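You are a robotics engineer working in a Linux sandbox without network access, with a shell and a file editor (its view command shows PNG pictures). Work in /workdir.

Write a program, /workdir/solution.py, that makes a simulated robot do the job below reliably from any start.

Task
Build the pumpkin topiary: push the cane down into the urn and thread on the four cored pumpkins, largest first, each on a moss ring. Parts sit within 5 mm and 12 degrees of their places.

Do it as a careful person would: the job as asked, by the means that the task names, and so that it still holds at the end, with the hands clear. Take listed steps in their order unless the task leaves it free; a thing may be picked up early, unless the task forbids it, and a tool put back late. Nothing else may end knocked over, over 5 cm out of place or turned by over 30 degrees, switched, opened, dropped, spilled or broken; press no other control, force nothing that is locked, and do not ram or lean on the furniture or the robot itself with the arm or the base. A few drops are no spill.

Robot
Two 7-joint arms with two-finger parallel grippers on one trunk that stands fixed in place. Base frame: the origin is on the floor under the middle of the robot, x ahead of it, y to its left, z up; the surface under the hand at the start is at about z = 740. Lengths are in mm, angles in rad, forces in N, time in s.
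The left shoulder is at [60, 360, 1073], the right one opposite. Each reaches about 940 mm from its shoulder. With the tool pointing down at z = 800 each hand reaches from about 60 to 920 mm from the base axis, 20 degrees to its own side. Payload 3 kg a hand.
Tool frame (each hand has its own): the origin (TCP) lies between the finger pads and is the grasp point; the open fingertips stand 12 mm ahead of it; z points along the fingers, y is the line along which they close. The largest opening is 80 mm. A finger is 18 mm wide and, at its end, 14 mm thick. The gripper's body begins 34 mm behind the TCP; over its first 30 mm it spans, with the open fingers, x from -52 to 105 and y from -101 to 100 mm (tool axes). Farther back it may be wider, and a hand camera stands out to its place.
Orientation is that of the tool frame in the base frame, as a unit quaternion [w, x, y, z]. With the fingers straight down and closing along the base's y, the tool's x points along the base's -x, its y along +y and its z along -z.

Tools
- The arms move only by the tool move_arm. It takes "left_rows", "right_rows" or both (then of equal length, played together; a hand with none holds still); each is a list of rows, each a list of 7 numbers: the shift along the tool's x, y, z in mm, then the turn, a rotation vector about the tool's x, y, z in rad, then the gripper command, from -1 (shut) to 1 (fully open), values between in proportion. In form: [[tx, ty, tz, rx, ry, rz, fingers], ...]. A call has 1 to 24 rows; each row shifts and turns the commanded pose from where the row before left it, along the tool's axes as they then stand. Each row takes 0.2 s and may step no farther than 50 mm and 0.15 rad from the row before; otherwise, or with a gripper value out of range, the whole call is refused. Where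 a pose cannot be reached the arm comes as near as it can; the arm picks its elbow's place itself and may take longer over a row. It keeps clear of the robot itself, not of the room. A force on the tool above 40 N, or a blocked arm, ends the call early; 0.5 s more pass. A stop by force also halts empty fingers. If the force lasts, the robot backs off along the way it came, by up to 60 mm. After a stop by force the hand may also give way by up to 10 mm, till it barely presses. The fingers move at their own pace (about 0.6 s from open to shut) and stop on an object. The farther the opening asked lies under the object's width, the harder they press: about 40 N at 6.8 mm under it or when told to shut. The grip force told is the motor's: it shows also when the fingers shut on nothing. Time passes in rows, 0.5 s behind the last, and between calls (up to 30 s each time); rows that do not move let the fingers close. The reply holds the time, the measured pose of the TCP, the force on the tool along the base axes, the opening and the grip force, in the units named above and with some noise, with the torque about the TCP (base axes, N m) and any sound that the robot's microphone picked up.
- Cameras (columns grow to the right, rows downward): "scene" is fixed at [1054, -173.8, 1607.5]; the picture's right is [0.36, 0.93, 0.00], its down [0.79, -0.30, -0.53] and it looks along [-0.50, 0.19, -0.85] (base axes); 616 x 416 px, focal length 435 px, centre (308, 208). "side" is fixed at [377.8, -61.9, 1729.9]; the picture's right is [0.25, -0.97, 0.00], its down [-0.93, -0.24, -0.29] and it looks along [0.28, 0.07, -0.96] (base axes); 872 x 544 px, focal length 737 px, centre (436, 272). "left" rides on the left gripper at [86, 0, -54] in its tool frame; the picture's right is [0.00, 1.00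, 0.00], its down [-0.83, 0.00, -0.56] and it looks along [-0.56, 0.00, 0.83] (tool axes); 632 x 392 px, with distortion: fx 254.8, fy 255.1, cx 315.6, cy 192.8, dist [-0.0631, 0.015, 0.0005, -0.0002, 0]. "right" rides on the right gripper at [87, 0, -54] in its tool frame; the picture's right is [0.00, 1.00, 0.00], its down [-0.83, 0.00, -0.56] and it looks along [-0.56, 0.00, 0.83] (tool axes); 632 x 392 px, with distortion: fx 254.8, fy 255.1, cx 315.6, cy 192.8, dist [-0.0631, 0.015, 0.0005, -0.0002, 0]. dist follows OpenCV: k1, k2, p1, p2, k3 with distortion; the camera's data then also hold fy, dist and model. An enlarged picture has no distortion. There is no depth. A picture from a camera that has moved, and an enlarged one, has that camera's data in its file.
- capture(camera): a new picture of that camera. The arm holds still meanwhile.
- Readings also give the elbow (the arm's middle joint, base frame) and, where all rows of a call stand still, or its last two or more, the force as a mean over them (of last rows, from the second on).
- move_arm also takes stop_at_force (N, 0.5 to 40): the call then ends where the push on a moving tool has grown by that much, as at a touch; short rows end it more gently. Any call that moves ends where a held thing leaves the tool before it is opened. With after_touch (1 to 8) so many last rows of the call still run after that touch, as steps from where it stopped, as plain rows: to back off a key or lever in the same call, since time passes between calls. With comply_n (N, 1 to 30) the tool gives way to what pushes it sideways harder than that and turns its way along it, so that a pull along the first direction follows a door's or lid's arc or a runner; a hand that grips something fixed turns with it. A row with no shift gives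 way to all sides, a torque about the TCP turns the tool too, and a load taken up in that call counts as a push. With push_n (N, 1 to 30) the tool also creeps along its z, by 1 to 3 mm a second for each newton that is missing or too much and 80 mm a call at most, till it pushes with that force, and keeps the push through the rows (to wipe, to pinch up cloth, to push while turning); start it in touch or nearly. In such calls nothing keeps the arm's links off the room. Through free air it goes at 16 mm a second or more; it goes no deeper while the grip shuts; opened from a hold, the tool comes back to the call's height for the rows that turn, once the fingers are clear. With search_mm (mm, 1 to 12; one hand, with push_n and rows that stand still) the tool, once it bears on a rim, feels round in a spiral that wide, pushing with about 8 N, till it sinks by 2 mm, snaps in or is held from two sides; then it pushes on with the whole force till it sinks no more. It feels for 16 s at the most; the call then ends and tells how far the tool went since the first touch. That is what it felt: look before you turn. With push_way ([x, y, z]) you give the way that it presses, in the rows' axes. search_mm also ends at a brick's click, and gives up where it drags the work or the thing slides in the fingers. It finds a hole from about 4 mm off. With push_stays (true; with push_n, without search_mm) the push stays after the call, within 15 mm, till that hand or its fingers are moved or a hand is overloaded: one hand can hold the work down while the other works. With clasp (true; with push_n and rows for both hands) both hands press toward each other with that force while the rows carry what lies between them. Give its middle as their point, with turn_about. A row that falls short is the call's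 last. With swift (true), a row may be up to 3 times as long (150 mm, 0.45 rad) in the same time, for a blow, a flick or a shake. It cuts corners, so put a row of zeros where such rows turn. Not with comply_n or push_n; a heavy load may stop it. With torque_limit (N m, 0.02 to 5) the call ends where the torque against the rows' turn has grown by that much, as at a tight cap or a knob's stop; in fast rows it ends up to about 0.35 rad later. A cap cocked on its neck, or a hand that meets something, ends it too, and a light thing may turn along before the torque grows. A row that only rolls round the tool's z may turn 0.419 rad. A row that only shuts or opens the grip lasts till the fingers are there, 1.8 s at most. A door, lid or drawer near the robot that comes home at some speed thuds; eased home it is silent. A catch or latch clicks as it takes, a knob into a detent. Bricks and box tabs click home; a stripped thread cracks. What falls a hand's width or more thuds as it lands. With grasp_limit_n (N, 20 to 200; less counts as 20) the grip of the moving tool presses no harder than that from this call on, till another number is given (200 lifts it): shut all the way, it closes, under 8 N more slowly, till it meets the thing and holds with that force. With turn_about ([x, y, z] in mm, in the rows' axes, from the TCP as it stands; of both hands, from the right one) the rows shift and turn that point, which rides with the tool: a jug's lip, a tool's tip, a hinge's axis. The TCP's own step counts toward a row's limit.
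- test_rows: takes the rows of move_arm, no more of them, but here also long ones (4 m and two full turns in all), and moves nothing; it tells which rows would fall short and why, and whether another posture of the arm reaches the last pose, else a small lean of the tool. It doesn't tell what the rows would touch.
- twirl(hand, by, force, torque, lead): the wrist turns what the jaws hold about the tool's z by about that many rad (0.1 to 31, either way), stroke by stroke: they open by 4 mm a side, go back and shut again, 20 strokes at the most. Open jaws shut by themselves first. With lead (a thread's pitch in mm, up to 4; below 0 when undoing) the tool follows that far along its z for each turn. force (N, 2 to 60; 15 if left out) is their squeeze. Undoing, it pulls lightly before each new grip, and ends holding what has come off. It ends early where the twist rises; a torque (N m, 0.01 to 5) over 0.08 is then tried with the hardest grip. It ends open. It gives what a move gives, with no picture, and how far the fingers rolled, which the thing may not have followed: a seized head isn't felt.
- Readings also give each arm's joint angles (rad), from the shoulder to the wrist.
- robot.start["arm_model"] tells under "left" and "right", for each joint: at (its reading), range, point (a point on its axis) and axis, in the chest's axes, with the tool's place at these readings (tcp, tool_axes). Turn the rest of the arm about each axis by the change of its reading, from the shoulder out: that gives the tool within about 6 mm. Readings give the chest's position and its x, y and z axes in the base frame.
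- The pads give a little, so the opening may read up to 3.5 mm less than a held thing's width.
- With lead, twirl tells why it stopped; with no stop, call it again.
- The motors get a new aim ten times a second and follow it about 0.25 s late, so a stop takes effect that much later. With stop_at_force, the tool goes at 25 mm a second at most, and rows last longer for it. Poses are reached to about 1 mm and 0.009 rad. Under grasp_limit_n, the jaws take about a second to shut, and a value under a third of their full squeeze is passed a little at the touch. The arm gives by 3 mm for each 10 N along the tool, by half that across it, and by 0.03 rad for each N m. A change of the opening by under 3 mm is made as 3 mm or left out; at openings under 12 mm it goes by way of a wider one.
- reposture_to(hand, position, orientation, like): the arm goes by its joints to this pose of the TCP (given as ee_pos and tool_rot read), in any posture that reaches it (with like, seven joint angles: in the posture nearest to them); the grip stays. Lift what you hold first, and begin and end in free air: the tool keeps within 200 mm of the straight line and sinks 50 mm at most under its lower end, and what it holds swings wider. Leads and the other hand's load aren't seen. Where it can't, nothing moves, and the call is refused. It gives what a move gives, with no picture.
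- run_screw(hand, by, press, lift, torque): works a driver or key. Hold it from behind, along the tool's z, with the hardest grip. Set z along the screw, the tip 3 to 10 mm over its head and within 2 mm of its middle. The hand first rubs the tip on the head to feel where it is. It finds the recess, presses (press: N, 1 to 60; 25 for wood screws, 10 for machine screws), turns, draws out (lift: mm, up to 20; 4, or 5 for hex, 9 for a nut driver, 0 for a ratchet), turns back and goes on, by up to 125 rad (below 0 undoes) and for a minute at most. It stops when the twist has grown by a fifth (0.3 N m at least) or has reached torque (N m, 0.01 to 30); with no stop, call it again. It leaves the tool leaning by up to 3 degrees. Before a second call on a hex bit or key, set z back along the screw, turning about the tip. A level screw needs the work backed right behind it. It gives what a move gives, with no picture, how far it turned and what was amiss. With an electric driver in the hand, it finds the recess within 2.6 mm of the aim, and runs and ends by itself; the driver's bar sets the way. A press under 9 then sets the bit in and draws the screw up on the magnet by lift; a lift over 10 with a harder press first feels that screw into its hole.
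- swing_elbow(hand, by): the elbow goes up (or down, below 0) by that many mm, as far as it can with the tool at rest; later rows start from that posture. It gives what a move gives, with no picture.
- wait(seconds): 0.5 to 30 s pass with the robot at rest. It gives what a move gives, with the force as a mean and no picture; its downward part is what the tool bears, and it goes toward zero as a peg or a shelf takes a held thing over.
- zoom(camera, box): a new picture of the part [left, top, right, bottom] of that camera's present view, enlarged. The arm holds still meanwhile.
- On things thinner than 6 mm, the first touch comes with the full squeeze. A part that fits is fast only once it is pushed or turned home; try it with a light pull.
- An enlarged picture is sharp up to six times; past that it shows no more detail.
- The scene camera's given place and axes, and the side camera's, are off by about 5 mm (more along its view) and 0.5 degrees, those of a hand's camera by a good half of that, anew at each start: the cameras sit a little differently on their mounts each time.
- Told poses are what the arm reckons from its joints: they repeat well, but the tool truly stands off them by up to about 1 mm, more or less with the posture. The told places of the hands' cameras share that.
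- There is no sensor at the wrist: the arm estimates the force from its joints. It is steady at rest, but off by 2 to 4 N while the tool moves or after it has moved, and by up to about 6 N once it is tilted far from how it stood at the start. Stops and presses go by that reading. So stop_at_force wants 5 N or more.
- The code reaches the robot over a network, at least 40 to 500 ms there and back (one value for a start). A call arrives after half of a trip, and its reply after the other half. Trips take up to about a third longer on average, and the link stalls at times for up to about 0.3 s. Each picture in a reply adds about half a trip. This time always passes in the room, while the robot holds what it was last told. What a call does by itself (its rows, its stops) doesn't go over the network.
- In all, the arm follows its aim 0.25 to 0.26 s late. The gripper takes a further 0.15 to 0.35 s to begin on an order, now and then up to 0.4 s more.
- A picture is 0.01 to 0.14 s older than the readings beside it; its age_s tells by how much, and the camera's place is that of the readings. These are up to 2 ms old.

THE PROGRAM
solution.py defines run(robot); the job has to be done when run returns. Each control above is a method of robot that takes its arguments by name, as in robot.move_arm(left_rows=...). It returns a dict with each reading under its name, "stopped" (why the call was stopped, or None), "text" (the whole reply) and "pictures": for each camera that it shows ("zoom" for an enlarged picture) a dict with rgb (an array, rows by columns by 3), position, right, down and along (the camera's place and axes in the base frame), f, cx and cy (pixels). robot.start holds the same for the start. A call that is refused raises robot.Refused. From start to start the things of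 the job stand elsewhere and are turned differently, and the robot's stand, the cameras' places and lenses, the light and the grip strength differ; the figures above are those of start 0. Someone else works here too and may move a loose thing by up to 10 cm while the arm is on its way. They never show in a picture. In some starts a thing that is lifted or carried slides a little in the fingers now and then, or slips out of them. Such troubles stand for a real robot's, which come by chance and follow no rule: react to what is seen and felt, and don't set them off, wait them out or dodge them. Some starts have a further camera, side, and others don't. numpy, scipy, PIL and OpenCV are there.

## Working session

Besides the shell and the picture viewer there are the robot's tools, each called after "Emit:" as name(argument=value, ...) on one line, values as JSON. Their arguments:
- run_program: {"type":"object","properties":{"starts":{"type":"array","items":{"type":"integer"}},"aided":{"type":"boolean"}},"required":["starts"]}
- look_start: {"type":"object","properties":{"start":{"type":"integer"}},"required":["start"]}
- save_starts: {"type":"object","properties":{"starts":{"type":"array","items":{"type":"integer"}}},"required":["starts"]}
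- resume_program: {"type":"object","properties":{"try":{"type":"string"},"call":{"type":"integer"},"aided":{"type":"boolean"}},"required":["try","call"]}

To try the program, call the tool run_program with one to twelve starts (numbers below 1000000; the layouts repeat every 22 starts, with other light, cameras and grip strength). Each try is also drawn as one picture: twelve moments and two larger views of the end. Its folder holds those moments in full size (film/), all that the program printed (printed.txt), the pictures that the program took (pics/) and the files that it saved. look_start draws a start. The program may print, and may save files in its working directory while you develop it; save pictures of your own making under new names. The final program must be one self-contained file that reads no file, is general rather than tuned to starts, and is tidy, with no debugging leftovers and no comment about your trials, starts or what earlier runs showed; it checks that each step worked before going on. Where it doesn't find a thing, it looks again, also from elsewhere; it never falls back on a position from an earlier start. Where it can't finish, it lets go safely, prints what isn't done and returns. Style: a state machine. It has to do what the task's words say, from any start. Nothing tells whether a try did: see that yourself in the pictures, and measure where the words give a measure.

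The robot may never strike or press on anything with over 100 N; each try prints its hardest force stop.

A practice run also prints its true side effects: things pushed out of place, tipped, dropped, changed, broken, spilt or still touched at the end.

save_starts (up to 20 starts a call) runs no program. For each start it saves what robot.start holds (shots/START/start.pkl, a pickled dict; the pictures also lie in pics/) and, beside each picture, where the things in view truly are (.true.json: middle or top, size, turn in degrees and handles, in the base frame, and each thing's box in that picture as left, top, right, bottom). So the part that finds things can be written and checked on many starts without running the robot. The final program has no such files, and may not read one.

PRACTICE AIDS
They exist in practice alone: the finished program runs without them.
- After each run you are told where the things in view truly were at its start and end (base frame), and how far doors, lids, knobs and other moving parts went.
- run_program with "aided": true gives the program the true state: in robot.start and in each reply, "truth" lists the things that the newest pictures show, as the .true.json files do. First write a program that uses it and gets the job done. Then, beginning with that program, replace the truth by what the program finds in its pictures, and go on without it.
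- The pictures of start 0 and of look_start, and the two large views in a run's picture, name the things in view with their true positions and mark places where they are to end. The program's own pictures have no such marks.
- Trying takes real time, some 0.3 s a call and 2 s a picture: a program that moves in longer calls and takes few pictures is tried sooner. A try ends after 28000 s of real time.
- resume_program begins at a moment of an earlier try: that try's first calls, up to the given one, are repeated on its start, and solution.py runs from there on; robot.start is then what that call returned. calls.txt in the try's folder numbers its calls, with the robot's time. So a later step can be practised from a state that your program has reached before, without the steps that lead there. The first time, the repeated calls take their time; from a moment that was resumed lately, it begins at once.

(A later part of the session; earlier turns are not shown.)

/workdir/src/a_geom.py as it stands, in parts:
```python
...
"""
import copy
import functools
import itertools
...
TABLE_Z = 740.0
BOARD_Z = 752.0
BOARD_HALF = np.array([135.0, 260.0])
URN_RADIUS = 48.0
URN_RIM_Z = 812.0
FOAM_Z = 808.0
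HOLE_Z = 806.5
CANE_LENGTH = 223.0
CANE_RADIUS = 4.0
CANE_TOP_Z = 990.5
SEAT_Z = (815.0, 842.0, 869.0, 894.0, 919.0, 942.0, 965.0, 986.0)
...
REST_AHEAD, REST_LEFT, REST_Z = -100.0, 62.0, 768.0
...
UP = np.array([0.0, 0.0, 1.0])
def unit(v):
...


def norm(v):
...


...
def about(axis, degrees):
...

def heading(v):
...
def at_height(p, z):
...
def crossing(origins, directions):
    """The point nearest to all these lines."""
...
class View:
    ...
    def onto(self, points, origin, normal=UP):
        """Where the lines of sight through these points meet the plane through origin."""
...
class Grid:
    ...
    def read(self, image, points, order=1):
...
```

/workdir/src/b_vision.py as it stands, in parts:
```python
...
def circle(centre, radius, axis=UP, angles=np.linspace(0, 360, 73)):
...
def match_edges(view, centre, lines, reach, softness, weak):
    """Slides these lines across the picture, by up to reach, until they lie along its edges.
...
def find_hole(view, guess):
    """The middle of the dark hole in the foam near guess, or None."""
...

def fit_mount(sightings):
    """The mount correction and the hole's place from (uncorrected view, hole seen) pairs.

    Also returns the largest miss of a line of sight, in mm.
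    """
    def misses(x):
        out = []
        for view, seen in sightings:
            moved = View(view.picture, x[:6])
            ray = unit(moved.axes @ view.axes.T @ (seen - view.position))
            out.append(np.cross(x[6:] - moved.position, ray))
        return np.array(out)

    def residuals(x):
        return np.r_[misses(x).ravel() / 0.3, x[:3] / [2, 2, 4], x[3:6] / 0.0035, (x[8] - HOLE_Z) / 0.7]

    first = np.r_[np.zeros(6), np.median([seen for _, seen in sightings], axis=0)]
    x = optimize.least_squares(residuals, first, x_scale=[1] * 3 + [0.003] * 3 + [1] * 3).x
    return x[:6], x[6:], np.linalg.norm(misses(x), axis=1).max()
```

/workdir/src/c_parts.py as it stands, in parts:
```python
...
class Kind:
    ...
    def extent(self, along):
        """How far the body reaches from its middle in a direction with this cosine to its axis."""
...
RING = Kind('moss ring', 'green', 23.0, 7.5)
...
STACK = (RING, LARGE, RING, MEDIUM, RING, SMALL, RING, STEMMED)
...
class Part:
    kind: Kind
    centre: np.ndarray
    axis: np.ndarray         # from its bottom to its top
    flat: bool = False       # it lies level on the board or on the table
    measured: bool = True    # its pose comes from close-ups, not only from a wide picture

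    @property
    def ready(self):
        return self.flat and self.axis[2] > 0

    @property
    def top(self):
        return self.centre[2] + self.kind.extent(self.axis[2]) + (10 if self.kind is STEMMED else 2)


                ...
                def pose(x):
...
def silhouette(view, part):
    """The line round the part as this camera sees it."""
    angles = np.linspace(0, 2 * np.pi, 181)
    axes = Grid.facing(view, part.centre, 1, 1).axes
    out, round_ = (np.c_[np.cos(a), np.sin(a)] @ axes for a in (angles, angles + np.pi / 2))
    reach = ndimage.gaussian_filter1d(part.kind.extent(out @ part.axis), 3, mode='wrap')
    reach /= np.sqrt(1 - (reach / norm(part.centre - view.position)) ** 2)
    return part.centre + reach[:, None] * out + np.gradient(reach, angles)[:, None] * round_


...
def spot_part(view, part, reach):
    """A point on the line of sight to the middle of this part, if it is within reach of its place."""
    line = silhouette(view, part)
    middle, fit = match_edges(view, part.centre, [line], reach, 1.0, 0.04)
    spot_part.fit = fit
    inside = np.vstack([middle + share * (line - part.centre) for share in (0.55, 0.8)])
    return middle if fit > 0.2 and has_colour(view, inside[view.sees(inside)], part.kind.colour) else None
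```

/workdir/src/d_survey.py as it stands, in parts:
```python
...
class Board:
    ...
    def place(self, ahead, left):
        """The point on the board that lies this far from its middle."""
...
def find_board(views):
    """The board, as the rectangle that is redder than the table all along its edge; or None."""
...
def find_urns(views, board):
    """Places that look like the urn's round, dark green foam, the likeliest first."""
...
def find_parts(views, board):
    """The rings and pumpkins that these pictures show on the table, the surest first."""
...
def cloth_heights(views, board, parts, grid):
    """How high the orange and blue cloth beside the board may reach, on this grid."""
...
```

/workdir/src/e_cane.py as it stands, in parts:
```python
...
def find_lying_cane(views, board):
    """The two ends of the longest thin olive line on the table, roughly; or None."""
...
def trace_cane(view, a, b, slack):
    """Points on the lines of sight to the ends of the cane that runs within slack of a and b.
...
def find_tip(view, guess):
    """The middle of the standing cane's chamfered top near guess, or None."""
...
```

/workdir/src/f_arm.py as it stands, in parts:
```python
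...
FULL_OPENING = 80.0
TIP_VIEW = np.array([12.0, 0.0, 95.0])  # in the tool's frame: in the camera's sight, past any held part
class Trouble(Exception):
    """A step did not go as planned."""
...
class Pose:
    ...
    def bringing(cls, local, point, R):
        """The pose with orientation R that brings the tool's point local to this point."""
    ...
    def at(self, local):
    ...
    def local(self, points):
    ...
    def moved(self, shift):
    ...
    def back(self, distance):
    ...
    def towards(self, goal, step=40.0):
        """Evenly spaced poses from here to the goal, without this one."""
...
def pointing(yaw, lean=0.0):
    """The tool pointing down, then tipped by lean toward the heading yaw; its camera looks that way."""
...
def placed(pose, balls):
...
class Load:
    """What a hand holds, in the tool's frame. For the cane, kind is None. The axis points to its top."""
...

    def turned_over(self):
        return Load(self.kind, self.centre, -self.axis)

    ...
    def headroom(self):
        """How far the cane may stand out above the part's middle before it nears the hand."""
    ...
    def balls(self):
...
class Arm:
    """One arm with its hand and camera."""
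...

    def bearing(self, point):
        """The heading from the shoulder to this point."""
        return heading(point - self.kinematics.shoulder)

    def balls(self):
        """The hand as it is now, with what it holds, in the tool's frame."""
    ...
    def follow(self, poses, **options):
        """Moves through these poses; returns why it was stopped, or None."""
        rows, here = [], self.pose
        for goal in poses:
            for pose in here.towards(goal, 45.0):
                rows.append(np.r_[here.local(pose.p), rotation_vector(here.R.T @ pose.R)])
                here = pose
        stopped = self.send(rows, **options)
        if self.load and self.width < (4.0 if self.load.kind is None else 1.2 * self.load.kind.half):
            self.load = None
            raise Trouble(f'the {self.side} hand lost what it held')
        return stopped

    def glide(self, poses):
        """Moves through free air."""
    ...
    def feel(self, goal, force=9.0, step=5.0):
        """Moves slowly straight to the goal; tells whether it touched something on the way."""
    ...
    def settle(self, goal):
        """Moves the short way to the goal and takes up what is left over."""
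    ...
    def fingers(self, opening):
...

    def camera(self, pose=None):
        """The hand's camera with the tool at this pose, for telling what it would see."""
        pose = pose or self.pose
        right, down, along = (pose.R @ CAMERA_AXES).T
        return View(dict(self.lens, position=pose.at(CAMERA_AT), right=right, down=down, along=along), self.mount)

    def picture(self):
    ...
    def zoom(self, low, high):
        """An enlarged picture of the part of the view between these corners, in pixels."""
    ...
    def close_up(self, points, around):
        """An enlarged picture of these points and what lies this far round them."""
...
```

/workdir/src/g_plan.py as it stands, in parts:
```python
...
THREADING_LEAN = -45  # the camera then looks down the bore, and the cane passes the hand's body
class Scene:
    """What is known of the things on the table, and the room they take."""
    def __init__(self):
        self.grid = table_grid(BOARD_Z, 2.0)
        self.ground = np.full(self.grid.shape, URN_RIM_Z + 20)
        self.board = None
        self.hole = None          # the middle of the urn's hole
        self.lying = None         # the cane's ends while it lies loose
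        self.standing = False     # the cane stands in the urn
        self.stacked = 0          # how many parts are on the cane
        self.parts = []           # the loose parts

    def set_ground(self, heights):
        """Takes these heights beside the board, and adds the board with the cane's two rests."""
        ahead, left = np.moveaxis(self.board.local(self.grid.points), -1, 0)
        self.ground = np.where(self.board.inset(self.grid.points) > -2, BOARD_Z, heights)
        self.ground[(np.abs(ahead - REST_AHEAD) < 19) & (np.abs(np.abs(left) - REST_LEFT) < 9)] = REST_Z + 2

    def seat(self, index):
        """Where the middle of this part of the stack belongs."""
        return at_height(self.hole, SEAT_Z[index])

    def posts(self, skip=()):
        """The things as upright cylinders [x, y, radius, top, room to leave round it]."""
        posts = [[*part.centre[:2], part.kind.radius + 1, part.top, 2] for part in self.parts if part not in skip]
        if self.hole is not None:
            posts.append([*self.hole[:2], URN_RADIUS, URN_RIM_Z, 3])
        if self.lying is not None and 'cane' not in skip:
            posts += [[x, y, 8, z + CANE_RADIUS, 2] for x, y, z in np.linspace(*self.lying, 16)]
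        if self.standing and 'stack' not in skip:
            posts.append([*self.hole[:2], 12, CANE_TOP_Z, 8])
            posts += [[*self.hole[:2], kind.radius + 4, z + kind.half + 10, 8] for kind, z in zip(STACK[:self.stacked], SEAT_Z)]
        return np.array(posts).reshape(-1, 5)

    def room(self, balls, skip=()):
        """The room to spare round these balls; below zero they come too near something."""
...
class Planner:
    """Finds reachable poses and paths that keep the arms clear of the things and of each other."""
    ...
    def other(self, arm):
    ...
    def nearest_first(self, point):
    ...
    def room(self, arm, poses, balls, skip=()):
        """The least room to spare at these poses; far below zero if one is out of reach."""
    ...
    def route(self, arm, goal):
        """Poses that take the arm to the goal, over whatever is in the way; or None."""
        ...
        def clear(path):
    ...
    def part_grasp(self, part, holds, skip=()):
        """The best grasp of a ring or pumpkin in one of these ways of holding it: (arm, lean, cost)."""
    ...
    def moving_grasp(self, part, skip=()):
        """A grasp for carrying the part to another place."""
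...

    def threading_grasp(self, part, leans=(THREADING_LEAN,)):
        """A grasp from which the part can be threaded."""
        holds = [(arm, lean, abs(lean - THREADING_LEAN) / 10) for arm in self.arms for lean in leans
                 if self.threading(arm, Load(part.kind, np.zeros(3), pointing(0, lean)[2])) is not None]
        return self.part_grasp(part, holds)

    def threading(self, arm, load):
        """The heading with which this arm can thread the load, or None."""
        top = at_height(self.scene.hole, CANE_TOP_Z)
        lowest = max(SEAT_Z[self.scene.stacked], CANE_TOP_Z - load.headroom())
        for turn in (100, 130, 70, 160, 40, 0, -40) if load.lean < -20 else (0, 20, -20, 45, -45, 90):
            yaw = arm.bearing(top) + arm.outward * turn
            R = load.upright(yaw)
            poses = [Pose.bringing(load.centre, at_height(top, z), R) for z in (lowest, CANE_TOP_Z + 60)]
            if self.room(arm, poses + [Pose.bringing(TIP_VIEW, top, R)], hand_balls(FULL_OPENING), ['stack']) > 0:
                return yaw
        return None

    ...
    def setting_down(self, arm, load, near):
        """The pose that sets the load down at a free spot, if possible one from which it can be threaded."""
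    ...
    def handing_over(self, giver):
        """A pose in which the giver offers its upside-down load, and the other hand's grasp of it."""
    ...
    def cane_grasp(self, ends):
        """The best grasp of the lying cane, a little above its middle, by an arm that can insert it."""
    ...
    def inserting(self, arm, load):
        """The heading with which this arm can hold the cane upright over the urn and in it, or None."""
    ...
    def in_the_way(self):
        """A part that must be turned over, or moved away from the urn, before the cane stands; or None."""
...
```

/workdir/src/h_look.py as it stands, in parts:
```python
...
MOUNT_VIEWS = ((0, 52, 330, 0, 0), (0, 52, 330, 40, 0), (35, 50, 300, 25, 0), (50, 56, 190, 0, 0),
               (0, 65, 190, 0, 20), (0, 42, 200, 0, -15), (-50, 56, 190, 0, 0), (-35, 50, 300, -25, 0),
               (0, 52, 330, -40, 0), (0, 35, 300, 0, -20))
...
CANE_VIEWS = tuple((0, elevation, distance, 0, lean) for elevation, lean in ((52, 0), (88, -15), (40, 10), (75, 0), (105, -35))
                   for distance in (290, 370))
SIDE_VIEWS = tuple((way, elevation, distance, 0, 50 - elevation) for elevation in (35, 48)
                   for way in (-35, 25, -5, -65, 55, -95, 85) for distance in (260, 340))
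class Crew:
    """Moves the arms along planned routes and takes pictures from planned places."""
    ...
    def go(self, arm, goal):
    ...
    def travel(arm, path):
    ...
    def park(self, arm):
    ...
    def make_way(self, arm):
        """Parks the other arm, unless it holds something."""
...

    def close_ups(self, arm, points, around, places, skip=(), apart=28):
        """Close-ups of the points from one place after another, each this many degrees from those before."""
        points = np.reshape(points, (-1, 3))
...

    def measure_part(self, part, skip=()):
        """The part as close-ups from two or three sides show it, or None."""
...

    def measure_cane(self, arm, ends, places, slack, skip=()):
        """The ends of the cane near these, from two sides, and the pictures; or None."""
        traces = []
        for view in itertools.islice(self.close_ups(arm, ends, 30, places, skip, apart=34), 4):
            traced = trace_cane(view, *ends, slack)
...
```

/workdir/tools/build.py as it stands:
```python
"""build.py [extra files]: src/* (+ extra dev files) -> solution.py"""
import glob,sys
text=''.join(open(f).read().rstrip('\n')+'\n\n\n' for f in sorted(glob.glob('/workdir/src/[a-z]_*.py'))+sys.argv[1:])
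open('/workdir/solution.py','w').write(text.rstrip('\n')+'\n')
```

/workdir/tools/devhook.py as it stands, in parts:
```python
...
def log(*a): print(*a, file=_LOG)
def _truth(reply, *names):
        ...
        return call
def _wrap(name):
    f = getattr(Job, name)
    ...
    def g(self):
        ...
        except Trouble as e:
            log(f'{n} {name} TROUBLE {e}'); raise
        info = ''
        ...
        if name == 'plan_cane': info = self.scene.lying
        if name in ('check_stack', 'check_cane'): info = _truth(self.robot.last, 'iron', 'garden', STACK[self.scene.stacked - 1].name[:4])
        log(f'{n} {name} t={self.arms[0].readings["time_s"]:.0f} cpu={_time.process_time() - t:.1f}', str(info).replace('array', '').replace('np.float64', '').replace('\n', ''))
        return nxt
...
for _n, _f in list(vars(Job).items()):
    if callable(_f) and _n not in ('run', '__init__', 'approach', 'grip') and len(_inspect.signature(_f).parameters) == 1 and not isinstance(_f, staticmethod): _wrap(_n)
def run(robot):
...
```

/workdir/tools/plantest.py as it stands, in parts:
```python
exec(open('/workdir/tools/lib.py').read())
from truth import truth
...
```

```bash
cd /workdir && python3 - <<'EOF'
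import re
def sub(path, old, new, count=1):
    s=open(path).read()
    assert s.count(old)>=1, (path, old)
    open(path,'w').write(s.replace(old,new,count))

sub('src/a_geom.py','import copy\n','import contextlib\nimport copy\n')
sub('src/a_geom.py','URN_RADIUS = 48.0\n','URN_RADIUS = 48.0\nFOAM_RADIUS = 43.0\n')
sub('src/b_vision.py','''def fit_mount(sightings):''','''def find_rim(view, guess, reach):
    """The middle of the urn's rim within reach of guess, or None."""
    guess = at_height(guess, URN_RIM_Z)
    middle, fit = match_edges(view, guess, [circle(guess, FOAM_RADIUS)], reach, 0.6, 0.04)
    find_rim.fit = fit
    return view.onto(middle, guess) if fit > 0.35 else None


def fit_mount(sightings):''')
sub('src/c_parts.py','''    reach = ndimage.gaussian_filter1d(part.kind.extent(out @ part.axis), 3, mode='wrap')
''','''    reach = ndimage.gaussian_filter1d(part.kind.extent(out @ part.axis), 3, mode='wrap') - 0.5 * (part.kind is not RING)
''')
sub('src/c_parts.py','fit > 0.2 and has_colour','fit > 0.3 and has_colour')
sub('src/f_arm.py','''        if self.load and self.width < (4.0 if self.load.kind is None else 1.2 * self.load.kind.half):
''','''        if self.load and ('left the tool' in str(stopped) or self.width < self.load.thinnest):
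''')
sub('src/f_arm.py','''    def turned_over(self):''','''    @property
    def thinnest(self):
        """Fingers that shut farther than this do not hold it."""
        return CANE_RADIUS if self.kind is None else 1.2 * self.kind.half

    def turned_over(self):''')
sub('src/f_arm.py','''    def bearing(self, point):''','''    @property
    def held_part(self):
        return Part(self.load.kind, self.pose.at(self.load.centre), self.pose.R @ self.load.axis)

    def bearing(self, point):''')
sub('src/g_plan.py','zip(STACK[:self.stacked], SEAT_Z)]','zip(STACK[:self.stacked + 1], SEAT_Z)]')
sub('src/g_plan.py','''        """Where the middle of this part of the stack belongs."""
        return at_height(self.hole, SEAT_Z[index])''','''        """This part of the stack, at its place."""
        return Part(STACK[index], at_height(self.hole, SEAT_Z[index]), UP)''')
sub('src/h_look.py','''    def close_ups(self, arm, points''','''    def withdraw(self, arm):
        """Opens an empty hand that is close to something, and lifts it straight up until it is clear."""
        scene, start = self.planner.scene, arm.pose
        rise = next(z for z in range(0, 601, 20) if z == 600 or scene.room(placed(start.moved(z * UP), arm.balls())) > 15)
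        if rise:
            arm.fingers(max(arm.opening, 40))
            arm.follow(start.towards(start.moved((rise + 20) * UP), 15.0))

    def close_ups(self, arm, points''')
s=open('src/h_look.py').read()
s+='''
    def locate(self, arm, point, around, find, skip=()):
        """Where the lines of sight that find(view) gives from two sides cross, near this point; or None."""
        eyes, ways = [], []
        for view in itertools.islice(self.close_ups(arm, point, around, SIDE_VIEWS, skip, apart=40), 4):
            seen = find(view)
            if seen is not None:
                eyes.append(view.position)
                ways.append(seen - view.position)
            if len(eyes) == 2:
                return crossing(eyes, ways)
        return None
'''
open('src/h_look.py','w').write(s)
EOF
cat > src/i_job.py <<'EOF'
# ---------------------------------------------------------------------------------------------
# The job
# ---------------------------------------------------------------------------------------------

class Job:
    """The state machine. Each state is a method that does one step, checks it and returns the next state.

    survey -> take_stock -> choose, which starts one of these and is returned to after each:
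        examine
        plan_move -> approach_part -> pick -> (turn_over ->) set_down
        plan_cane -> approach_cane -> pick -> aim_cane -> insert_cane -> check_cane (<-> press_cane)
        approach_part -> pick -> aim_part -> thread -> check_stack
    and at last inspect (<-> straighten) -> finish. A step that fails leads to recover, or to give_up.
    """

    MOST_TROUBLES = 10  # in a row, with nothing added to the topiary in between
    OVERLOOKS = ((590, 140, 1080, 0), (660, 30, 1100, -25), (600, 290, 1060, 20), (700, 200, 1120, -60))

    def __init__(self, robot):
        readings = dict(robot.start)
        self.robot = robot
        self.arms = [Arm(robot, side, readings) for side in ('left', 'right')]
        self.scene = Scene()
        self.planner = Planner(self.scene, self.arms)
        self.crew = Crew(self.planner)
        self.troubles = 0
        self.searches = 0
        self.part = None       # the part at hand; None for the cane
        self.grasp = None      # how it is taken
        self.purpose = None    # the state that follows once it is lifted
        self.unchecked = None  # the state that has yet to check what was last brought to the urn

    def run(self):
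        state = self.survey
        while state is not None:
            try:
                state = state()
            except (Trouble, self.robot.Refused) as trouble:
                print(f'{state.__name__}: {trouble}')
                state = self.retry(self.recover)

    def retry(self, state):
        self.troubles += 1
        return state if self.troubles <= self.MOST_TROUBLES else self.give_up

    # Finding things

    def overlook(self, arm):
        """Takes the arm above its half of the board, to another place at each search."""
        x, aside, z, turn = self.OVERLOOKS[self.searches % len(self.OVERLOOKS)]
        middle = 50.0 if self.scene.board is None else self.scene.board.centre[1]
        self.crew.make_way(arm)
        for y in np.linspace(middle + aside * arm.outward, 300 * arm.outward, 5):
            path = self.planner.route(arm, Pose(np.array([x, y, z], float), pointing(turn * arm.outward)))
            if path:
                return self.crew.travel(arm, path)
        self.searches += 1
        raise Trouble(f'the {arm.side} arm cannot get above the board')

    def survey(self):
        """Finds the board and the urn, and calibrates both hand cameras on the urn's hole."""
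        views, holes = [], []
        for arm in self.arms:
            self.overlook(arm)
            views.append(arm.picture())
        self.searches += 1
        board = find_board(views)
        if board is None:
            raise Trouble('the board is not in sight')
        self.scene.board = board
        guesses = find_urns(views, board)[:3]
        for arm in reversed(self.arms):
            hole = next((h for h in (self.calibrate(arm, guess) for guess in holes or guesses) if h is not None), None)
            if hole is None:
                raise Trouble("the urn's hole is not in sight")
            holes.append(hole)
        self.scene.hole = at_height(np.mean(holes, axis=0), HOLE_Z)
        self.searches = 0
        return self.take_stock

    def calibrate(self, arm, guess):
        """Fits the camera's mount to views of the hole near guess; returns the hole's place, or None."""
        arm.mount, sightings = np.zeros(6), []
        for count, view in enumerate(self.crew.close_ups(arm, at_height(guess, URN_RIM_Z + 25), 60, MOUNT_VIEWS, apart=0)):
            seen = find_hole(view, guess)
            if seen is not None:
                sightings.append((view, seen))
            elif count and not sightings:
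                break
        if len(sightings) < 5:
            return None
        mount, hole, worst = fit_mount(sightings)
        if worst > 1.5:
            return None
        arm.mount = mount
        return hole

    def take_stock(self):
        """Looks over the table for the urn, the parts, the cane and what else stands about."""
        scene, wide, near, rims = self.scene, [], [], []
        for arm in self.arms:
            self.overlook(arm)
            arm.fingers(FULL_OPENING)
            wide.append(arm.picture())
            corners = np.array([[0.05, 0.0], [0.45, 0.0], [0.05, 0.3], [0.45, 0.3]])
            near += [arm.zoom(corner * wide[-1].size, (corner + 0.5) * wide[-1].size) for corner in corners]
            rims.append(find_rim(arm.close_up(scene.hole, 65), scene.hole, 4))
        self.searches += 1
        first = not scene.mapped
        if first:
            scene.board = find_board(wide) or scene.board
        sighted = find_parts(near, scene.board)
        for part in scene.parts:
            again = [new for new in sighted if new.kind.colour == part.kind.colour and norm(new.centre - part.centre) < 14]
            part.measured &= bool(again)
            sighted = [new for new in sighted if new not in again]
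        scene.parts += sighted
        if first:
            scene.set_ground(cloth_heights(wide, scene.board, scene.parts, scene.grid))
        if not scene.standing:
            scene.lying = find_lying_cane(wide, scene.board)
        if all(rim is None for rim in rims):
            self.locate_urn(find_urns(wide, scene.board)[:3])
        return self.choose

    def locate_urn(self, guesses):
        """Finds the urn again, at one of these places or where it was."""
        scene, before = self.scene, self.scene.hole
        for guess in [*guesses, before]:
            scene.hole = at_height(guess, HOLE_Z)
            rim = self.crew.locate(self.planner.nearest_first(guess)[0], at_height(guess, URN_RIM_Z), 80,
                                   lambda view: find_rim(view, guess, 28), ['stack'])
            if rim is not None and abs(rim[2] - URN_RIM_Z) < 5:
                scene.hole = at_height(rim, HOLE_Z) if norm((rim - before)[:2]) > 2.5 else before
                return
        raise Trouble('the urn is not in sight')

    def choose(self):
        """Decides what comes next."""
        scene, planner = self.scene, self.planner
        if scene.stacked == len(STACK):
            return self.inspect
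        self.part = next((part for part in scene.parts if not part.measured), None)
        if self.part:
            return self.examine
        kinds, wanted = [part.kind for part in scene.parts], STACK[scene.stacked:]
        if any(kinds.count(kind) < wanted.count(kind) for kind in wanted) and self.searches < len(self.OVERLOOKS):
            return self.take_stock
        if not scene.standing:
            self.part = planner.in_the_way()
            return self.plan_move if self.part else self.plan_cane
        candidates = [part for part in scene.parts if part.kind is wanted[0]]
        if not candidates:
            self.unchecked = self.check_stack
            raise Trouble(f'the {wanted[0].name} is not in sight')
        for self.part in sorted(candidates, key=lambda part: norm(part.centre - scene.hole)):
            self.grasp = planner.threading_grasp(self.part) if self.part.ready else None
            if self.grasp:
                self.purpose = self.aim_part
                return self.approach_part
        self.part = next((part for part in candidates if planner.moving_grasp(part)), candidates[0])
        return self.plan_move

    def examine(self):
        """Measures a sighted part from near by, or strikes it from the list."""
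        scene, found = self.scene, self.crew.measure_part(self.part)
        scene.parts.remove(self.part)
        if found and not (scene.standing and norm((found.centre - scene.hole)[:2]) < 22):
            scene.parts = [part for part in scene.parts if norm(part.centre - found.centre) > 22] + [found]
        return self.choose

    # Picking up and putting down

    def plan_move(self):
        """Plans to lay the part, or else a neighbour that hems it in, level at a free spot."""
        nearest = sorted(self.scene.parts, key=lambda part: norm(part.centre - self.part.centre))
        for self.part in nearest[:3]:
            self.grasp = self.planner.moving_grasp(self.part)
            if self.grasp:
                self.purpose = self.turn_over if self.grasp.load.inverted else self.set_down
                return self.approach_part
        nearest[0].measured = False
        raise Trouble('there is no room to grasp the next part')

    def approach(self):
        arm = self.grasp.arm
        self.crew.make_way(arm)
        arm.fingers(self.grasp.opening)
        self.crew.go(arm, self.grasp.approach)

    def approach_part(self):
        """Brings the open hand before the part and checks that the part is still there."""
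        part, grasp = self.part, self.grasp
        self.approach()
        middle = spot_part(grasp.arm.close_up(part.centre, 50), part, 12)
        if middle is None or norm(middle - part.centre) > 4:
            part.measured = False
            raise Trouble(f'the {part.kind.name} is no longer where it was')
        shift = at_height(middle - part.centre, 0)
        part.centre, grasp.pose = part.centre + shift, grasp.pose.moved(shift)
        return self.pick

    def grip(self):
        """Moves in from the approach and shuts the fingers; returns the load."""
        grasp, arm = self.grasp, self.grasp.arm
        arm.settle(grasp.pose.back(36))
        touched = arm.feel(grasp.pose)
        if not touched:
            arm.settle(grasp.pose)
            arm.fingers(0)
        if touched or not -4.5 < arm.width - grasp.width < 3.5:
            arm.fingers(grasp.opening)
            arm.glide([grasp.approach])
            raise Trouble('the hand met something on its way in' if touched else 'the fingers did not get a proper hold')
        centre = arm.pose.local(grasp.pose.at(grasp.load.centre))
        return Load(grasp.load.kind, centre * [1, 0, 1], grasp.load.axis @ grasp.pose.R.T @ arm.pose.R)

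    def pick(self):
        """Grips the part or the cane and lifts it."""
        arm = self.grasp.arm
        if self.part:
            self.part.measured = False
        arm.load = self.grip()
        if self.part:
            self.scene.parts.remove(self.part)
        else:
            self.scene.lying = None
        arm.glide([arm.pose.moved(10 * UP), arm.pose.moved(20 * UP), self.grasp.approach.moved(10 * UP)])
        return self.purpose

    def lay_down(self, arm):
        """Lays what the arm holds on a free spot of the board, or the cane where it was."""
        kind = arm.load.kind
        goal = self.planner.setting_down(arm, arm.load, arm.pose.p) if kind else self.grasp.pose
        if goal is None:
            raise Trouble(f'there is no free spot for the {kind.name}')
        self.crew.make_way(arm)
        self.crew.go(arm, goal.moved(60 * UP))
        arm.settle(goal.moved(24 * UP))
        arm.feel(goal, step=3.0)
        if kind:
            self.scene.parts.append(Part(kind, at_height(arm.held_part.centre, BOARD_Z + kind.half), UP, measured=False))
        arm.release()
        arm.glide([goal.moved(30 * UP), goal.moved(70 * UP)])

    def set_down(self):
        self.lay_down(self.grasp.arm)
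        return self.choose

    def turn_over(self):
        """Hands an upside-down pumpkin to the other hand, which takes it from its top."""
        giver = self.grasp.arm
        plan = self.planner.handing_over(giver)
        if plan is None:
            raise Trouble('there is no room to hand the pumpkin over')
        offer, taking = plan
        self.crew.go(giver, offer)
        giver.settle(offer)
        taking.arm.fingers(taking.opening)
        self.crew.go(taking.arm, taking.approach)
        part = giver.held_part
        middle = spot_part(taking.arm.close_up(part.centre, 50), part, 12)
        if middle is None:
            raise Trouble('the offered pumpkin is not in sight')
        taking.pose = taking.pose.moved(middle - part.centre)
        self.grasp = taking
        taking.arm.load = self.grip()
        giver.release()
        giver.glide([giver.pose.back(35), giver.pose.back(70)])
        self.crew.park(giver)
        return self.set_down

    # The cane

    def plan_cane(self):
        """Measures the lying cane and plans its grasp, or else to move the part nearest to it."""
        scene = self.scene
        if scene.lying is None:
            raise Trouble('the cane is not in sight')
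        arm = self.planner.nearest_first(scene.lying.mean(0))[0]
        across = (heading(scene.lying[1] - scene.lying[0]) - arm.bearing(scene.lying.mean(0))) % 180 - 90
        places = [(across, *place[1:]) for place in CANE_VIEWS]
        ends, _ = self.crew.measure_cane(arm, scene.lying, places, 12, ['cane'])
        if ends is None or abs(norm(ends[1] - ends[0]) - CANE_LENGTH) > 12:
            raise Trouble('the cane is no longer where it was')
        if np.abs(ends[:, 2] - REST_Z).max() < 3:
            ends[:, 2] = REST_Z
        scene.lying, self.part = ends, None
        self.grasp, self.purpose = self.planner.cane_grasp(ends), self.aim_cane
        if self.grasp:
            return self.approach_cane
        self.part = min(scene.parts, key=lambda part: norm(part.centre - ends.mean(0)), default=None)
        return self.retry(self.plan_move if self.part else self.take_stock)

    def approach_cane(self):
        """Brings the open hand above the cane and checks that the cane is still there."""
        ends = self.scene.lying
        self.approach()
        view = self.grasp.arm.picture()
        traced = trace_cane(view, *ends, slack=8)
        if traced is None or np.abs((ends - view.position) @ unit(np.cross(*(traced - view.position)))).max() > 4:
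            raise Trouble('the cane is no longer where it was')
        return self.pick

    def aim_cane(self):
        """Holds the cane over the hole and lines it up by the other hand's camera."""
        scene, arm = self.scene, self.grasp.arm
        yaw = self.planner.inserting(arm, arm.load)
        if yaw is None:
            raise Trouble('the cane cannot be held over the urn')
        self.crew.go(arm, Pose.bringing(arm.load.foot, at_height(scene.hole, URN_RIM_Z + 30), arm.load.upright(yaw)))
        foot = arm.pose.at(arm.load.foot)
        ends, views = self.crew.measure_cane(self.planner.other(arm), np.array([foot, foot + 75 * UP]), SIDE_VIEWS, 20,
                                             also=[scene.hole])
        holes = [find_hole(view, scene.hole) for view in views]
        if ends is None or any(hole is None for hole in holes):
            raise Trouble("the cane's foot and the urn's hole are not both in sight")
        foot = arm.pose.local(ends[0])
        axis = unit(arm.pose.local(ends[1]) - foot)
        arm.load = Load(None, foot + axis * CANE_LENGTH / 2, axis)
        hole = np.mean(holes, axis=0)
        if norm(hole - scene.hole) > 2.5:
            scene.hole = hole
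        self.crew.make_way(arm)
        arm.settle(Pose.bringing(foot, at_height(hole, FOAM_Z + 12), arm.load.upright(yaw)))
        return self.insert_cane

    def insert_cane(self):
        """Feels the cane into the hole, pushes it down and lets go."""
        scene, arm = self.scene, self.grasp.arm
        above, height = arm.pose, arm.pose.at(arm.load.foot)[2]
        scene.standing, self.unchecked = True, self.check_cane
        if arm.feel(above.moved((FOAM_Z - 14 - height) * UP), step=2.5):
            scene.standing, self.unchecked = False, None
            arm.glide([above.moved(15 * UP)])
            print('insert_cane: the cane missed the hole')
            return self.retry(self.aim_cane)
        arm.feel(above.moved((CANE_TOP_Z - CANE_LENGTH - 5 - height) * UP), force=14.0, step=3.0)
        arm.release()
        arm.glide([arm.pose.back(30), arm.pose.back(65)])
        return self.check_cane

    def check_cane(self):
        """Checks that the cane stands in the urn, all the way down."""
        scene, arm = self.scene, self.planner.nearest_first(self.scene.hole)[0]
        whole = np.array([scene.hole, at_height(scene.hole, CANE_TOP_Z)])
        ends, _ = self.crew.measure_cane(arm, whole, SIDE_VIEWS, 14, ['stack'])
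        if ends is None:
            scene.standing, self.unchecked = False, None
            raise Trouble('the cane does not stand in the urn')
        scene.tip = self.crew.locate(arm, ends[1], 40, lambda view: find_tip(view, ends[1]), ['stack'])
        if scene.tip is None:
            raise Trouble("the cane's tip is not in sight")
        if scene.tip[2] > CANE_TOP_Z + 2.5:
            return self.retry(self.press_cane)
        self.troubles, self.unchecked = 0, None
        return self.choose

    def press_cane(self):
        """Pushes the cane home with the shut fingertips."""
        tip, arm = self.scene.tip, self.planner.nearest_first(self.scene.hole)[0]
        above = Pose(tip + 50 * UP, pointing(arm.bearing(tip)))
        arm.fingers(0)
        self.crew.go(arm, above)
        arm.settle(above)
        arm.feel(Pose(at_height(self.scene.hole, CANE_TOP_Z), above.R), force=28.0, step=3.0)
        arm.glide([above])
        arm.fingers(FULL_OPENING)
        return self.check_cane

    # Threading

    def aim_part(self):
        """Finds the cane's tip and the part's place in the fingers, and holds the part just above the tip."""
        scene, arm = self.scene, self.grasp.arm
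        top, yaw = at_height(scene.hole, CANE_TOP_Z), self.planner.threading(arm, arm.load)
        if yaw is None:
            raise Trouble('the part cannot be held over the cane')
        upright = arm.load.upright(yaw)
        for aside in (0, 30, -30):
            self.crew.go(arm, Pose.bringing(TIP_VIEW + [0, aside, 0], top, upright))
            tip = find_tip(arm.close_up(top, 40), top)
            if tip is not None:
                break
        else:
            raise Trouble("the cane's tip is not in sight")
        self.unchecked = self.check_stack
        arm.glide(arm.pose.towards(Pose.bringing(arm.load.foot, tip + 24 * UP, upright), 30.0))
        part = arm.held_part
        view = arm.close_up(part.centre, 45)
        middle = spot_part(view, part, 12)
        if middle is None:
            raise Trouble(f'the {part.kind.name} has shifted in the fingers')
        arm.load.centre = arm.pose.local(view.onto(middle, part.centre))
        arm.settle(Pose.bringing(arm.load.foot, tip + 15 * UP, upright))
        return self.thread

    def thread(self):
        """Threads the part, guides it down as far as the hand can follow, and lets go."""
        scene, arm = self.scene, self.grasp.arm
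        load, above = arm.load, arm.pose
        if arm.feel(above.moved(-27 * UP), step=3.0):
            arm.glide([above.moved(20 * UP)])
            raise Trouble(f'the {load.kind.name} missed the cane')
        lowest = max(SEAT_Z[scene.stacked] - 1, CANE_TOP_Z - load.headroom())
        arm.feel(Pose.bringing(load.centre, at_height(scene.hole, lowest), above.R))
        arm.release()
        arm.glide(arm.pose.towards(Pose(at_height(arm.pose.p, CANE_TOP_Z + 60), arm.pose.R), 20.0))
        return self.check_stack

    def check_stack(self):
        """Checks that the next part of the stack sits at its place."""
        scene, arm = self.scene, self.planner.nearest_first(self.scene.hole)[0]
        part = scene.seat(scene.stacked)
        self.unchecked = None
        for view in itertools.islice(self.crew.close_ups(arm, part.centre, 55, SIDE_VIEWS, ['stack']), 3):
            if spot_part(view, part, 10) is not None:
                scene.stacked, self.troubles = scene.stacked + 1, 0
                return self.choose
        print(f'check_stack: the {part.kind.name} is not on the cane')
        return self.retry(self.take_stock)

    def inspect(self):
        """Checks that the topiary's top stands over the middle of the urn."""
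        top, arm = self.scene.seat(-1), self.planner.nearest_first(self.scene.hole)[0]
        centre = self.crew.locate(arm, top.centre, 50, lambda view: spot_part(view, top, 14), ['stack'])
        if centre is None:
            self.scene.stacked -= 1
            return self.retry(self.take_stock)
        if norm((centre - top.centre)[:2]) < 3:
            return self.finish
        self.grasp = self.planner.threading_grasp(Part(top.kind, centre, UP), ['stack'])
        if self.grasp is None:
            raise Trouble('there is no room to set the topiary upright')
        return self.retry(self.straighten)

    def straighten(self):
        """Takes the top pumpkin and brings it, with the cane, over the middle of the urn."""
        arm = self.grasp.arm
        self.approach()
        arm.load = self.grip()
        arm.feel(Pose.bringing(arm.load.centre, self.scene.seat(-1).centre, arm.pose.R), step=1.5)
        arm.release()
        arm.glide(arm.pose.towards(arm.pose.moved(70 * UP), 20.0))
        return self.inspect

    # Ending

    def recover(self):
        """Draws empty hands back, lays down what is held, and finds out how things stand."""
        for arm in sorted(self.arms, key=lambda arm: arm.load is not None):
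            if arm.load is None:
                self.crew.withdraw(arm)
            else:
                self.lay_down(arm)
                self.unchecked = None
        return self.unchecked or (self.survey if self.scene.hole is None else self.take_stock)

    def give_up(self):
        """Lets go of what is held, clears the hands and tells what is left to do."""
        scene = self.scene
        for arm in self.arms:
            for step in (self.lay_down, Arm.lower, Arm.release, self.crew.withdraw, self.crew.park):
                with contextlib.suppress(Trouble, self.robot.Refused):
                    if arm.load or step in (self.crew.withdraw, self.crew.park):
                        step(arm)
        left = ['push the cane down into the urn'] * (not scene.standing or self.unchecked == self.check_cane)
        left += [f'thread on the {kind.name}' for kind in STACK[scene.stacked:]]
        print('Not done: ' + ', '.join(left or ['set the topiary upright']) + '.')

    def finish(self):
        for arm in self.arms:
            self.crew.park(arm)
        print('The topiary is built.')


def run(robot):
    Job(robot).run()
EOF
python3 - <<'EOF'
def sub(path, old, new, count=1):
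    s=open(path).read()
    assert s.count(old)>=1, (path, old)
    open(path,'w').write(s.replace(old,new,count))
import os; os.chdir('/workdir')
sub('src/f_arm.py','''    def camera(self, pose=None):''','''    def lower(self):
        """Goes straight down until what it holds rests on something."""
        self.feel(Pose(at_height(self.pose.p, TABLE_Z), self.pose.R))

    def release(self):
        """Opens the fingers just enough to let go."""
        self.load = None
        self.fingers(self.width + 15)

    def camera(self, pose=None):''')
sub('src/g_plan.py','''        self.board = None
''','''        self.mapped = False       # ground holds the heights seen, not just a safe ceiling
        self.board = None
''')
sub('src/g_plan.py','''        self.stacked = 0 ''','''        self.tip = None           # where its tip was then last seen
        self.stacked = 0 ''')
sub('src/g_plan.py','''REST_LEFT) < 9)] = REST_Z + 2
''','''REST_LEFT) < 9)] = REST_Z + 2
        self.mapped = True
''')
sub('src/g_plan.py','''    def threading_grasp(self, part, leans=(THREADING_LEAN,)):
        """A grasp from which the part can be threaded."""
        holds = [(arm, lean, abs(lean - THREADING_LEAN) / 10) for arm in self.arms for lean in leans
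                 if self.threading(arm, Load(part.kind, np.zeros(3), pointing(0, lean)[2])) is not None]
        return self.part_grasp(part, holds)
''','''    def threading_grasp(self, part, skip=()):
        """A grasp from which the part can be threaded."""
        load = Load(part.kind, np.zeros(3), pointing(0, THREADING_LEAN)[2])
        return self.part_grasp(part, [(arm, THREADING_LEAN, 0) for arm in self.arms if self.threading(arm, load) is not None], skip)
''')
sub('src/g_plan.py','max(SEAT_Z[self.scene.stacked], CANE_TOP_Z - load.headroom())','max(SEAT_Z[min(self.scene.stacked, len(STACK) - 1)], CANE_TOP_Z - load.headroom())')
sub('src/h_look.py','''    def measure_cane(self, arm, ends, places, slack, skip=()):
        """The ends of the cane near these, from two sides, and the pictures; or None."""
        traces = []
        for view in itertools.islice(self.close_ups(arm, ends, 30, places, skip, apart=34), 4):''','''    def measure_cane(self, arm, ends, places, slack, skip=(), also=()):
        """The ends of the cane near these, or None, and the two pictures, which show the points in also too."""
        traces = []
        for view in itertools.islice(self.close_ups(arm, [*ends, *also], 30, places, skip, apart=34), 4):''')
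EOF
sed -i "s/and _n not in ('run', '__init__', 'approach', 'grip')/and _n not in ('run', '__init__', 'approach', 'grip')/" tools/devhook.py
cat tools/plantest.py | head -60
```

```text
exec(open('/workdir/tools/lib.py').read())
from truth import truth
import time,types
np.set_printoptions(precision=0,suppress=True,linewidth=200)
K=dict(mo=RING,la=LARGE,sm=SMALL,me=MEDIUM,st=STEMMED)
def setup(s):
    T=truth(s if s!=16 else 38); st=pickle.load(open(f'/workdir/shots/{s}/start.pkl','rb')); robot=types.SimpleNamespace(start=st)
    arms=[Arm(robot,h,dict(st)) for h in('left','right')]; S=Scene(); P=Planner(S,arms)
    b=[t for t in T if 'board' in t['name']][0]; S.board=B=Board(at_height(b['centre'],BOARD_Z),b['yaw']+90)
    L=B.local(S.grid.points); dd=100-np.hypot(L[...,0]-255,L[...,1]*.9)
    S.set_ground(np.where(dd>0,TABLE_Z+np.minimum(28+.7*dd,85),np.where((abs(L[...,0]-50)<115)&(abs(L[...,1]+405)<95),782,TABLE_Z)))
    S.hole=at_height([t for t in T if 'urn' in t['name']][0]['centre'],HOLE_Z)
    c=np.array([t for t in T if 'cane' in t['name']][0]['centre']); S.lying=np.array([c-level(B.yaw+90)*111.5,c+level(B.yaw+90)*111.5])
    for t in T:
        if t['name'][:2] in K:
            c=np.array(t['centre'],float); l=B.local(c); o=np.abs(l)-BOARD_HALF; i=o.argmax(); d=np.zeros(3); d[i]=np.sign(l[i]); d=about(2,B.yaw)@d
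            a=np.radians(t['tilt']); k=K[t['name'][:2]]; ax=UP*np.cos(a)+d*np.sin(a); c=c-(5*ax if k is STEMMED else 0)
            if t['tilt'] in(0,180): c[2]=(BOARD_Z if c[2]-k.half>746 else TABLE_Z)+k.half
            S.parts.append(Part(k,c,ax,t['tilt'] in(0,180)))
    return S,P,arms
def relay(S,P,p):
    g=P.moving_grasp(p)
    if g is None: print('NOGRASP',p.kind.name[:2],p.centre,end=' '); return None
    S.parts.remove(p); arm,load=g.arm,g.load
    print(f'[{p.kind.name[:2]}{arm.side[0]}{load.lean:.0f}/{load.centre[2]:.0f}',end='')
    if load.inverted:
        arm.load=load; arm.readings[arm.side+'_grip_width']=2*p.kind.radius; h=P.handing_over(arm); arm.load=None
        if h is None: print('NOHANDOVER'); return None
        print(' flip',h[0].p,end=''); arm,load=h[1].arm,h[1].load
    sd=P.setting_down(arm,load,p.centre)
    if sd is None: print(' NOSPOT]',end=' '); return None
    t=angle_between(sd.R@load.axis,UP); print(f' t{t:.0f}]' if t>1 else ']',end=' ')
    p=Part(p.kind,at_height(sd.at(load.centre),BOARD_Z+p.kind.half),UP,True); S.parts.append(p); return p
if __name__=='__main__':
  for s in map(int,sys.argv[1:]):
    S,P,arms=setup(s); t0=time.time(); print(s,end=' ')
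    for _ in range(8):
        p=P.in_the_way()
        if p is None: break
        relay(S,P,p)
    g=P.cane_grasp(S.lying)
    if g is None: print('NO CANE',end=' ')
    else: print('cane',g.arm.side[0],round(angle_between(g.pose.R[:,2],-UP)),P.inserting(g.arm,g.load),end=' | ')
    S.lying=None; S.standing=True
    for i,k in enumerate(STACK):
        S.stacked=i; c=[p for p in S.parts if p.kind is k]
        if not c: continue
        gs=[(p,P.threading_grasp(p)) for p in c if p.ready]; gs=[x for x in gs if x[1]]
        if not gs:
            p=relay(S,P,c[0]); gs=[(p,P.threading_grasp(p))] if p else []
        if not gs or gs[0][1] is None: print(k.name[:2],'NONE',end=' '); continue
        p,g=gs[0]; S.parts.remove(p)
        print(f'{k.name[:2]}{g.arm.side[0]}{g.load.centre[2]:.0f}/{P.threading(g.arm,g.load)-g.arm.bearing(S.hole):.0f}',end=' ')
    print(round(time.time()-t0,1),g.load.headroom(),flush=True)
```

```bash
cd /workdir && python3 - <<'EOF'
def sub(path, old, new, count=1):
    s=open(path).read()
    assert s.count(old)>=1, (path, old)
    open(path,'w').write(s.replace(old,new,count))
sub('src/i_job.py','''            self.scene.stacked -= 1
            return self.retry(self.take_stock)
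''','''            raise Trouble('the top pumpkin is not in sight')
''')
sub('tools/devhook.py',"""        if name in ('check_stack', 'check_cane'): info = _truth(self.robot.last, 'iron', 'garden', STACK[self.scene.stacked - 1].name[:4])
""","""        if name in ('check_stack', 'check_cane', 'inspect'): info = (self.scene.tip if name == 'check_cane' else '', _truth(self.robot.last, 'iron', 'garden', STACK[self.scene.stacked - 1].name[:4]))
        if name == 'insert_cane': info = self.arms[0].readings[self.grasp.arm.side + '_contact_force']
        if _FITS: info = (info, _FITS[:]); del _FITS[:]
""")
sub('tools/devhook.py',"""            log(f'{n} {name} TROUBLE {e}'); raise""","""            log(f'{n} {name} TROUBLE {e}', _FITS); del _FITS[:]; raise""")
sub('tools/devhook.py',"def _wrap(name):","""_FITS = []
_match = match_edges
def match_edges(view, centre, *a):
    m, f = _match(view, centre, *a); _FITS.append(f'{f:.2f}@{norm(m - centre):.1f}'); return m, f
_locate = Crew.locate
def _loc(self, *a):
    r = _locate(self, *a); _FITS.append(f'loc{r}'); return r
Crew.locate = _loc
def _wrap(name):""")
EOF
(python3 tools/plantest.py 0 1 2 3 4 5 6 7 8 9 10 > /tmp/p1.txt 2>&1 &  python3 tools/plantest.py 11 12 13 14 15 16 17 18 19 20 21 > /tmp/p2.txt 2>&1; wait); cat /tmp/p1.txt /tmp/p2.txt | cut -c1-220; python3 tools/build.py tools/devhook.py; python3 -m pyflakes solution.py 2>&1 | head
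```

```text
0 [smr24/2] cane r 12 250 | mol8/100 lar2/-100 mor8/-100 [mel-15/5] mel2/100 mor8/-100 smr2/-100 mor8/-100 str5/-100 5.1 95
1 cane r 0 250 | mor8/-100 lar2/-100 mor8/-100 [mel-0/7] mer2/-100 mor8/-100 smr2/-100 [mor54/7 t12] mor8/-100 str5/-100 5.6 95
2 cane r 12 250 | mol8/130 lar2/-100 mol8/130 [mel0/5] mel2/130 mor8/-100 [sml-15/5] sml2/130 mol8/130 stl5/130 4.9 95
3 cane l 0 110 | mol8/100 lal2/100 mol8/100 [mel-15/2] mel2/100 mol8/100 sml2/100 [mor48/7 t12] mol8/100 stl7/100 4.3 99
4 cane r 12 250 | mol8/130 lar2/-100 mol8/130 mel2/130 mor8/-100 sml2/130 [mor-15/7] mor8/-100 str5/-100 3.0 95
5 cane l 12 110 | mol8/100 lar2/-100 mor8/-100 mel2/100 mor8/-100 sml2/100 [mol-0/7] mol8/100 stl5/100 2.8 95
6 cane l 12 110 | mol8/100 lar2/-130 mol8/100 mel5/100 mor8/-130 sml2/100 [mor48/7 t12] mol8/100 [str-15/5] stl5/100 4.9 95
7 cane r 12 250 | mol8/100 lar2/-100 mor8/-100 [mel-15/2] mel5/100 [mol-0/7] mol8/100 sml2/100 [mol33/8] mor8/-100 stl5/100 5.5 95
8 cane l 0 110 | mol8/100 lar2/-130 mor8/-130 [mel-15/2] mel2/100 [mol-0/7] mol8/100 sml2/100 [mol0/7] mor8/-130 stl5/100 3.9 95
9 [sml12/2] cane l 12 110 | mol8/100 lar7/-100 mol8/100 [mel-15/2] mel2/100 mol8/100 sml2/100 mor8/-100 str5/-100 10.1 95
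10 cane l 12 110 | mol8/100 lar2/-130 mol8/100 [mel48/2 t12] mel2/100 mor8/-130 sml2/100 mor8/-130 str5/-130 3.2 95
11 cane l 12 110 | mol8/100 lar5/-130 mol8/100 mel2/100 [mol0/7] mor8/-130 sml2/100 [mor48/7 t12] mor8/-130 str5/-130 2.1 95
12 cane r 12 250 | mol8/100 lar2/-100 mol8/100 mel2/100 mol8/100 sml2/100 mor8/-100 str5/-100 2.1 95
13 cane r 0 250 | mor8/-100 lar2/-100 mor8/-100 [mel12/2] mer2/-100 mor8/-100 smr7/-100 [mol-0/7] mor8/-100 str5/-100 2.2 95
14 cane l 12 110 | mol8/100 [lar54/2 t12] lar5/-130 mol8/100 mel2/100 mol8/100 sml2/100 mor8/-130 str5/-130 5.8 95
15 cane l 12 110 | mol8/100 [lar54/2 t12] lar2/-130 mol8/100 mer2/-130 mol8/100 sml2/100 mor8/-130 str5/-130 5.7 95
16 [mol-15/8] cane r 0 250 | mol8/100 lar2/-100 mol8/100 mel2/100 mol8/100 sml2/100 mol8/100 str5/-100 7.6 95
17 cane l 12 110 | mol8/100 lar2/-130 mol8/100 mel2/100 mol8/100 sml2/100 mol8/100 str5/-130 3.2 95
18 [sml-180/2 flip [635.   2. 910.]] cane r 0 250 | mol8/130 lar7/-100 [mol0/7] mol8/130 mel2/130 [mor33/7] mor8/-100 smr2/-100 [mor-15/7] mor8/-100 stl5/130 6.5 95
19 cane r 12 250 | mol8/100 lar5/-100 mor8/-100 mer2/-100 mor8/-100 sml2/100 mol8/100 str7/-100 2.8 99
20 [mor12/8] cane r 22 250 | mol8/100 lar2/-100 mor8/-100 mel2/100 mor8/-100 [sml-0/7] sml2/100 [mol-0/7] mol8/100 stl5/100 7.8 95
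21 cane r 0 250 | mol8/130 lar2/-100 mol7/130 mel2/130 mol8/130 sml2/130 mor8/-100 str5/-100 2.7 95
python3.13: No module named pyflakes
```

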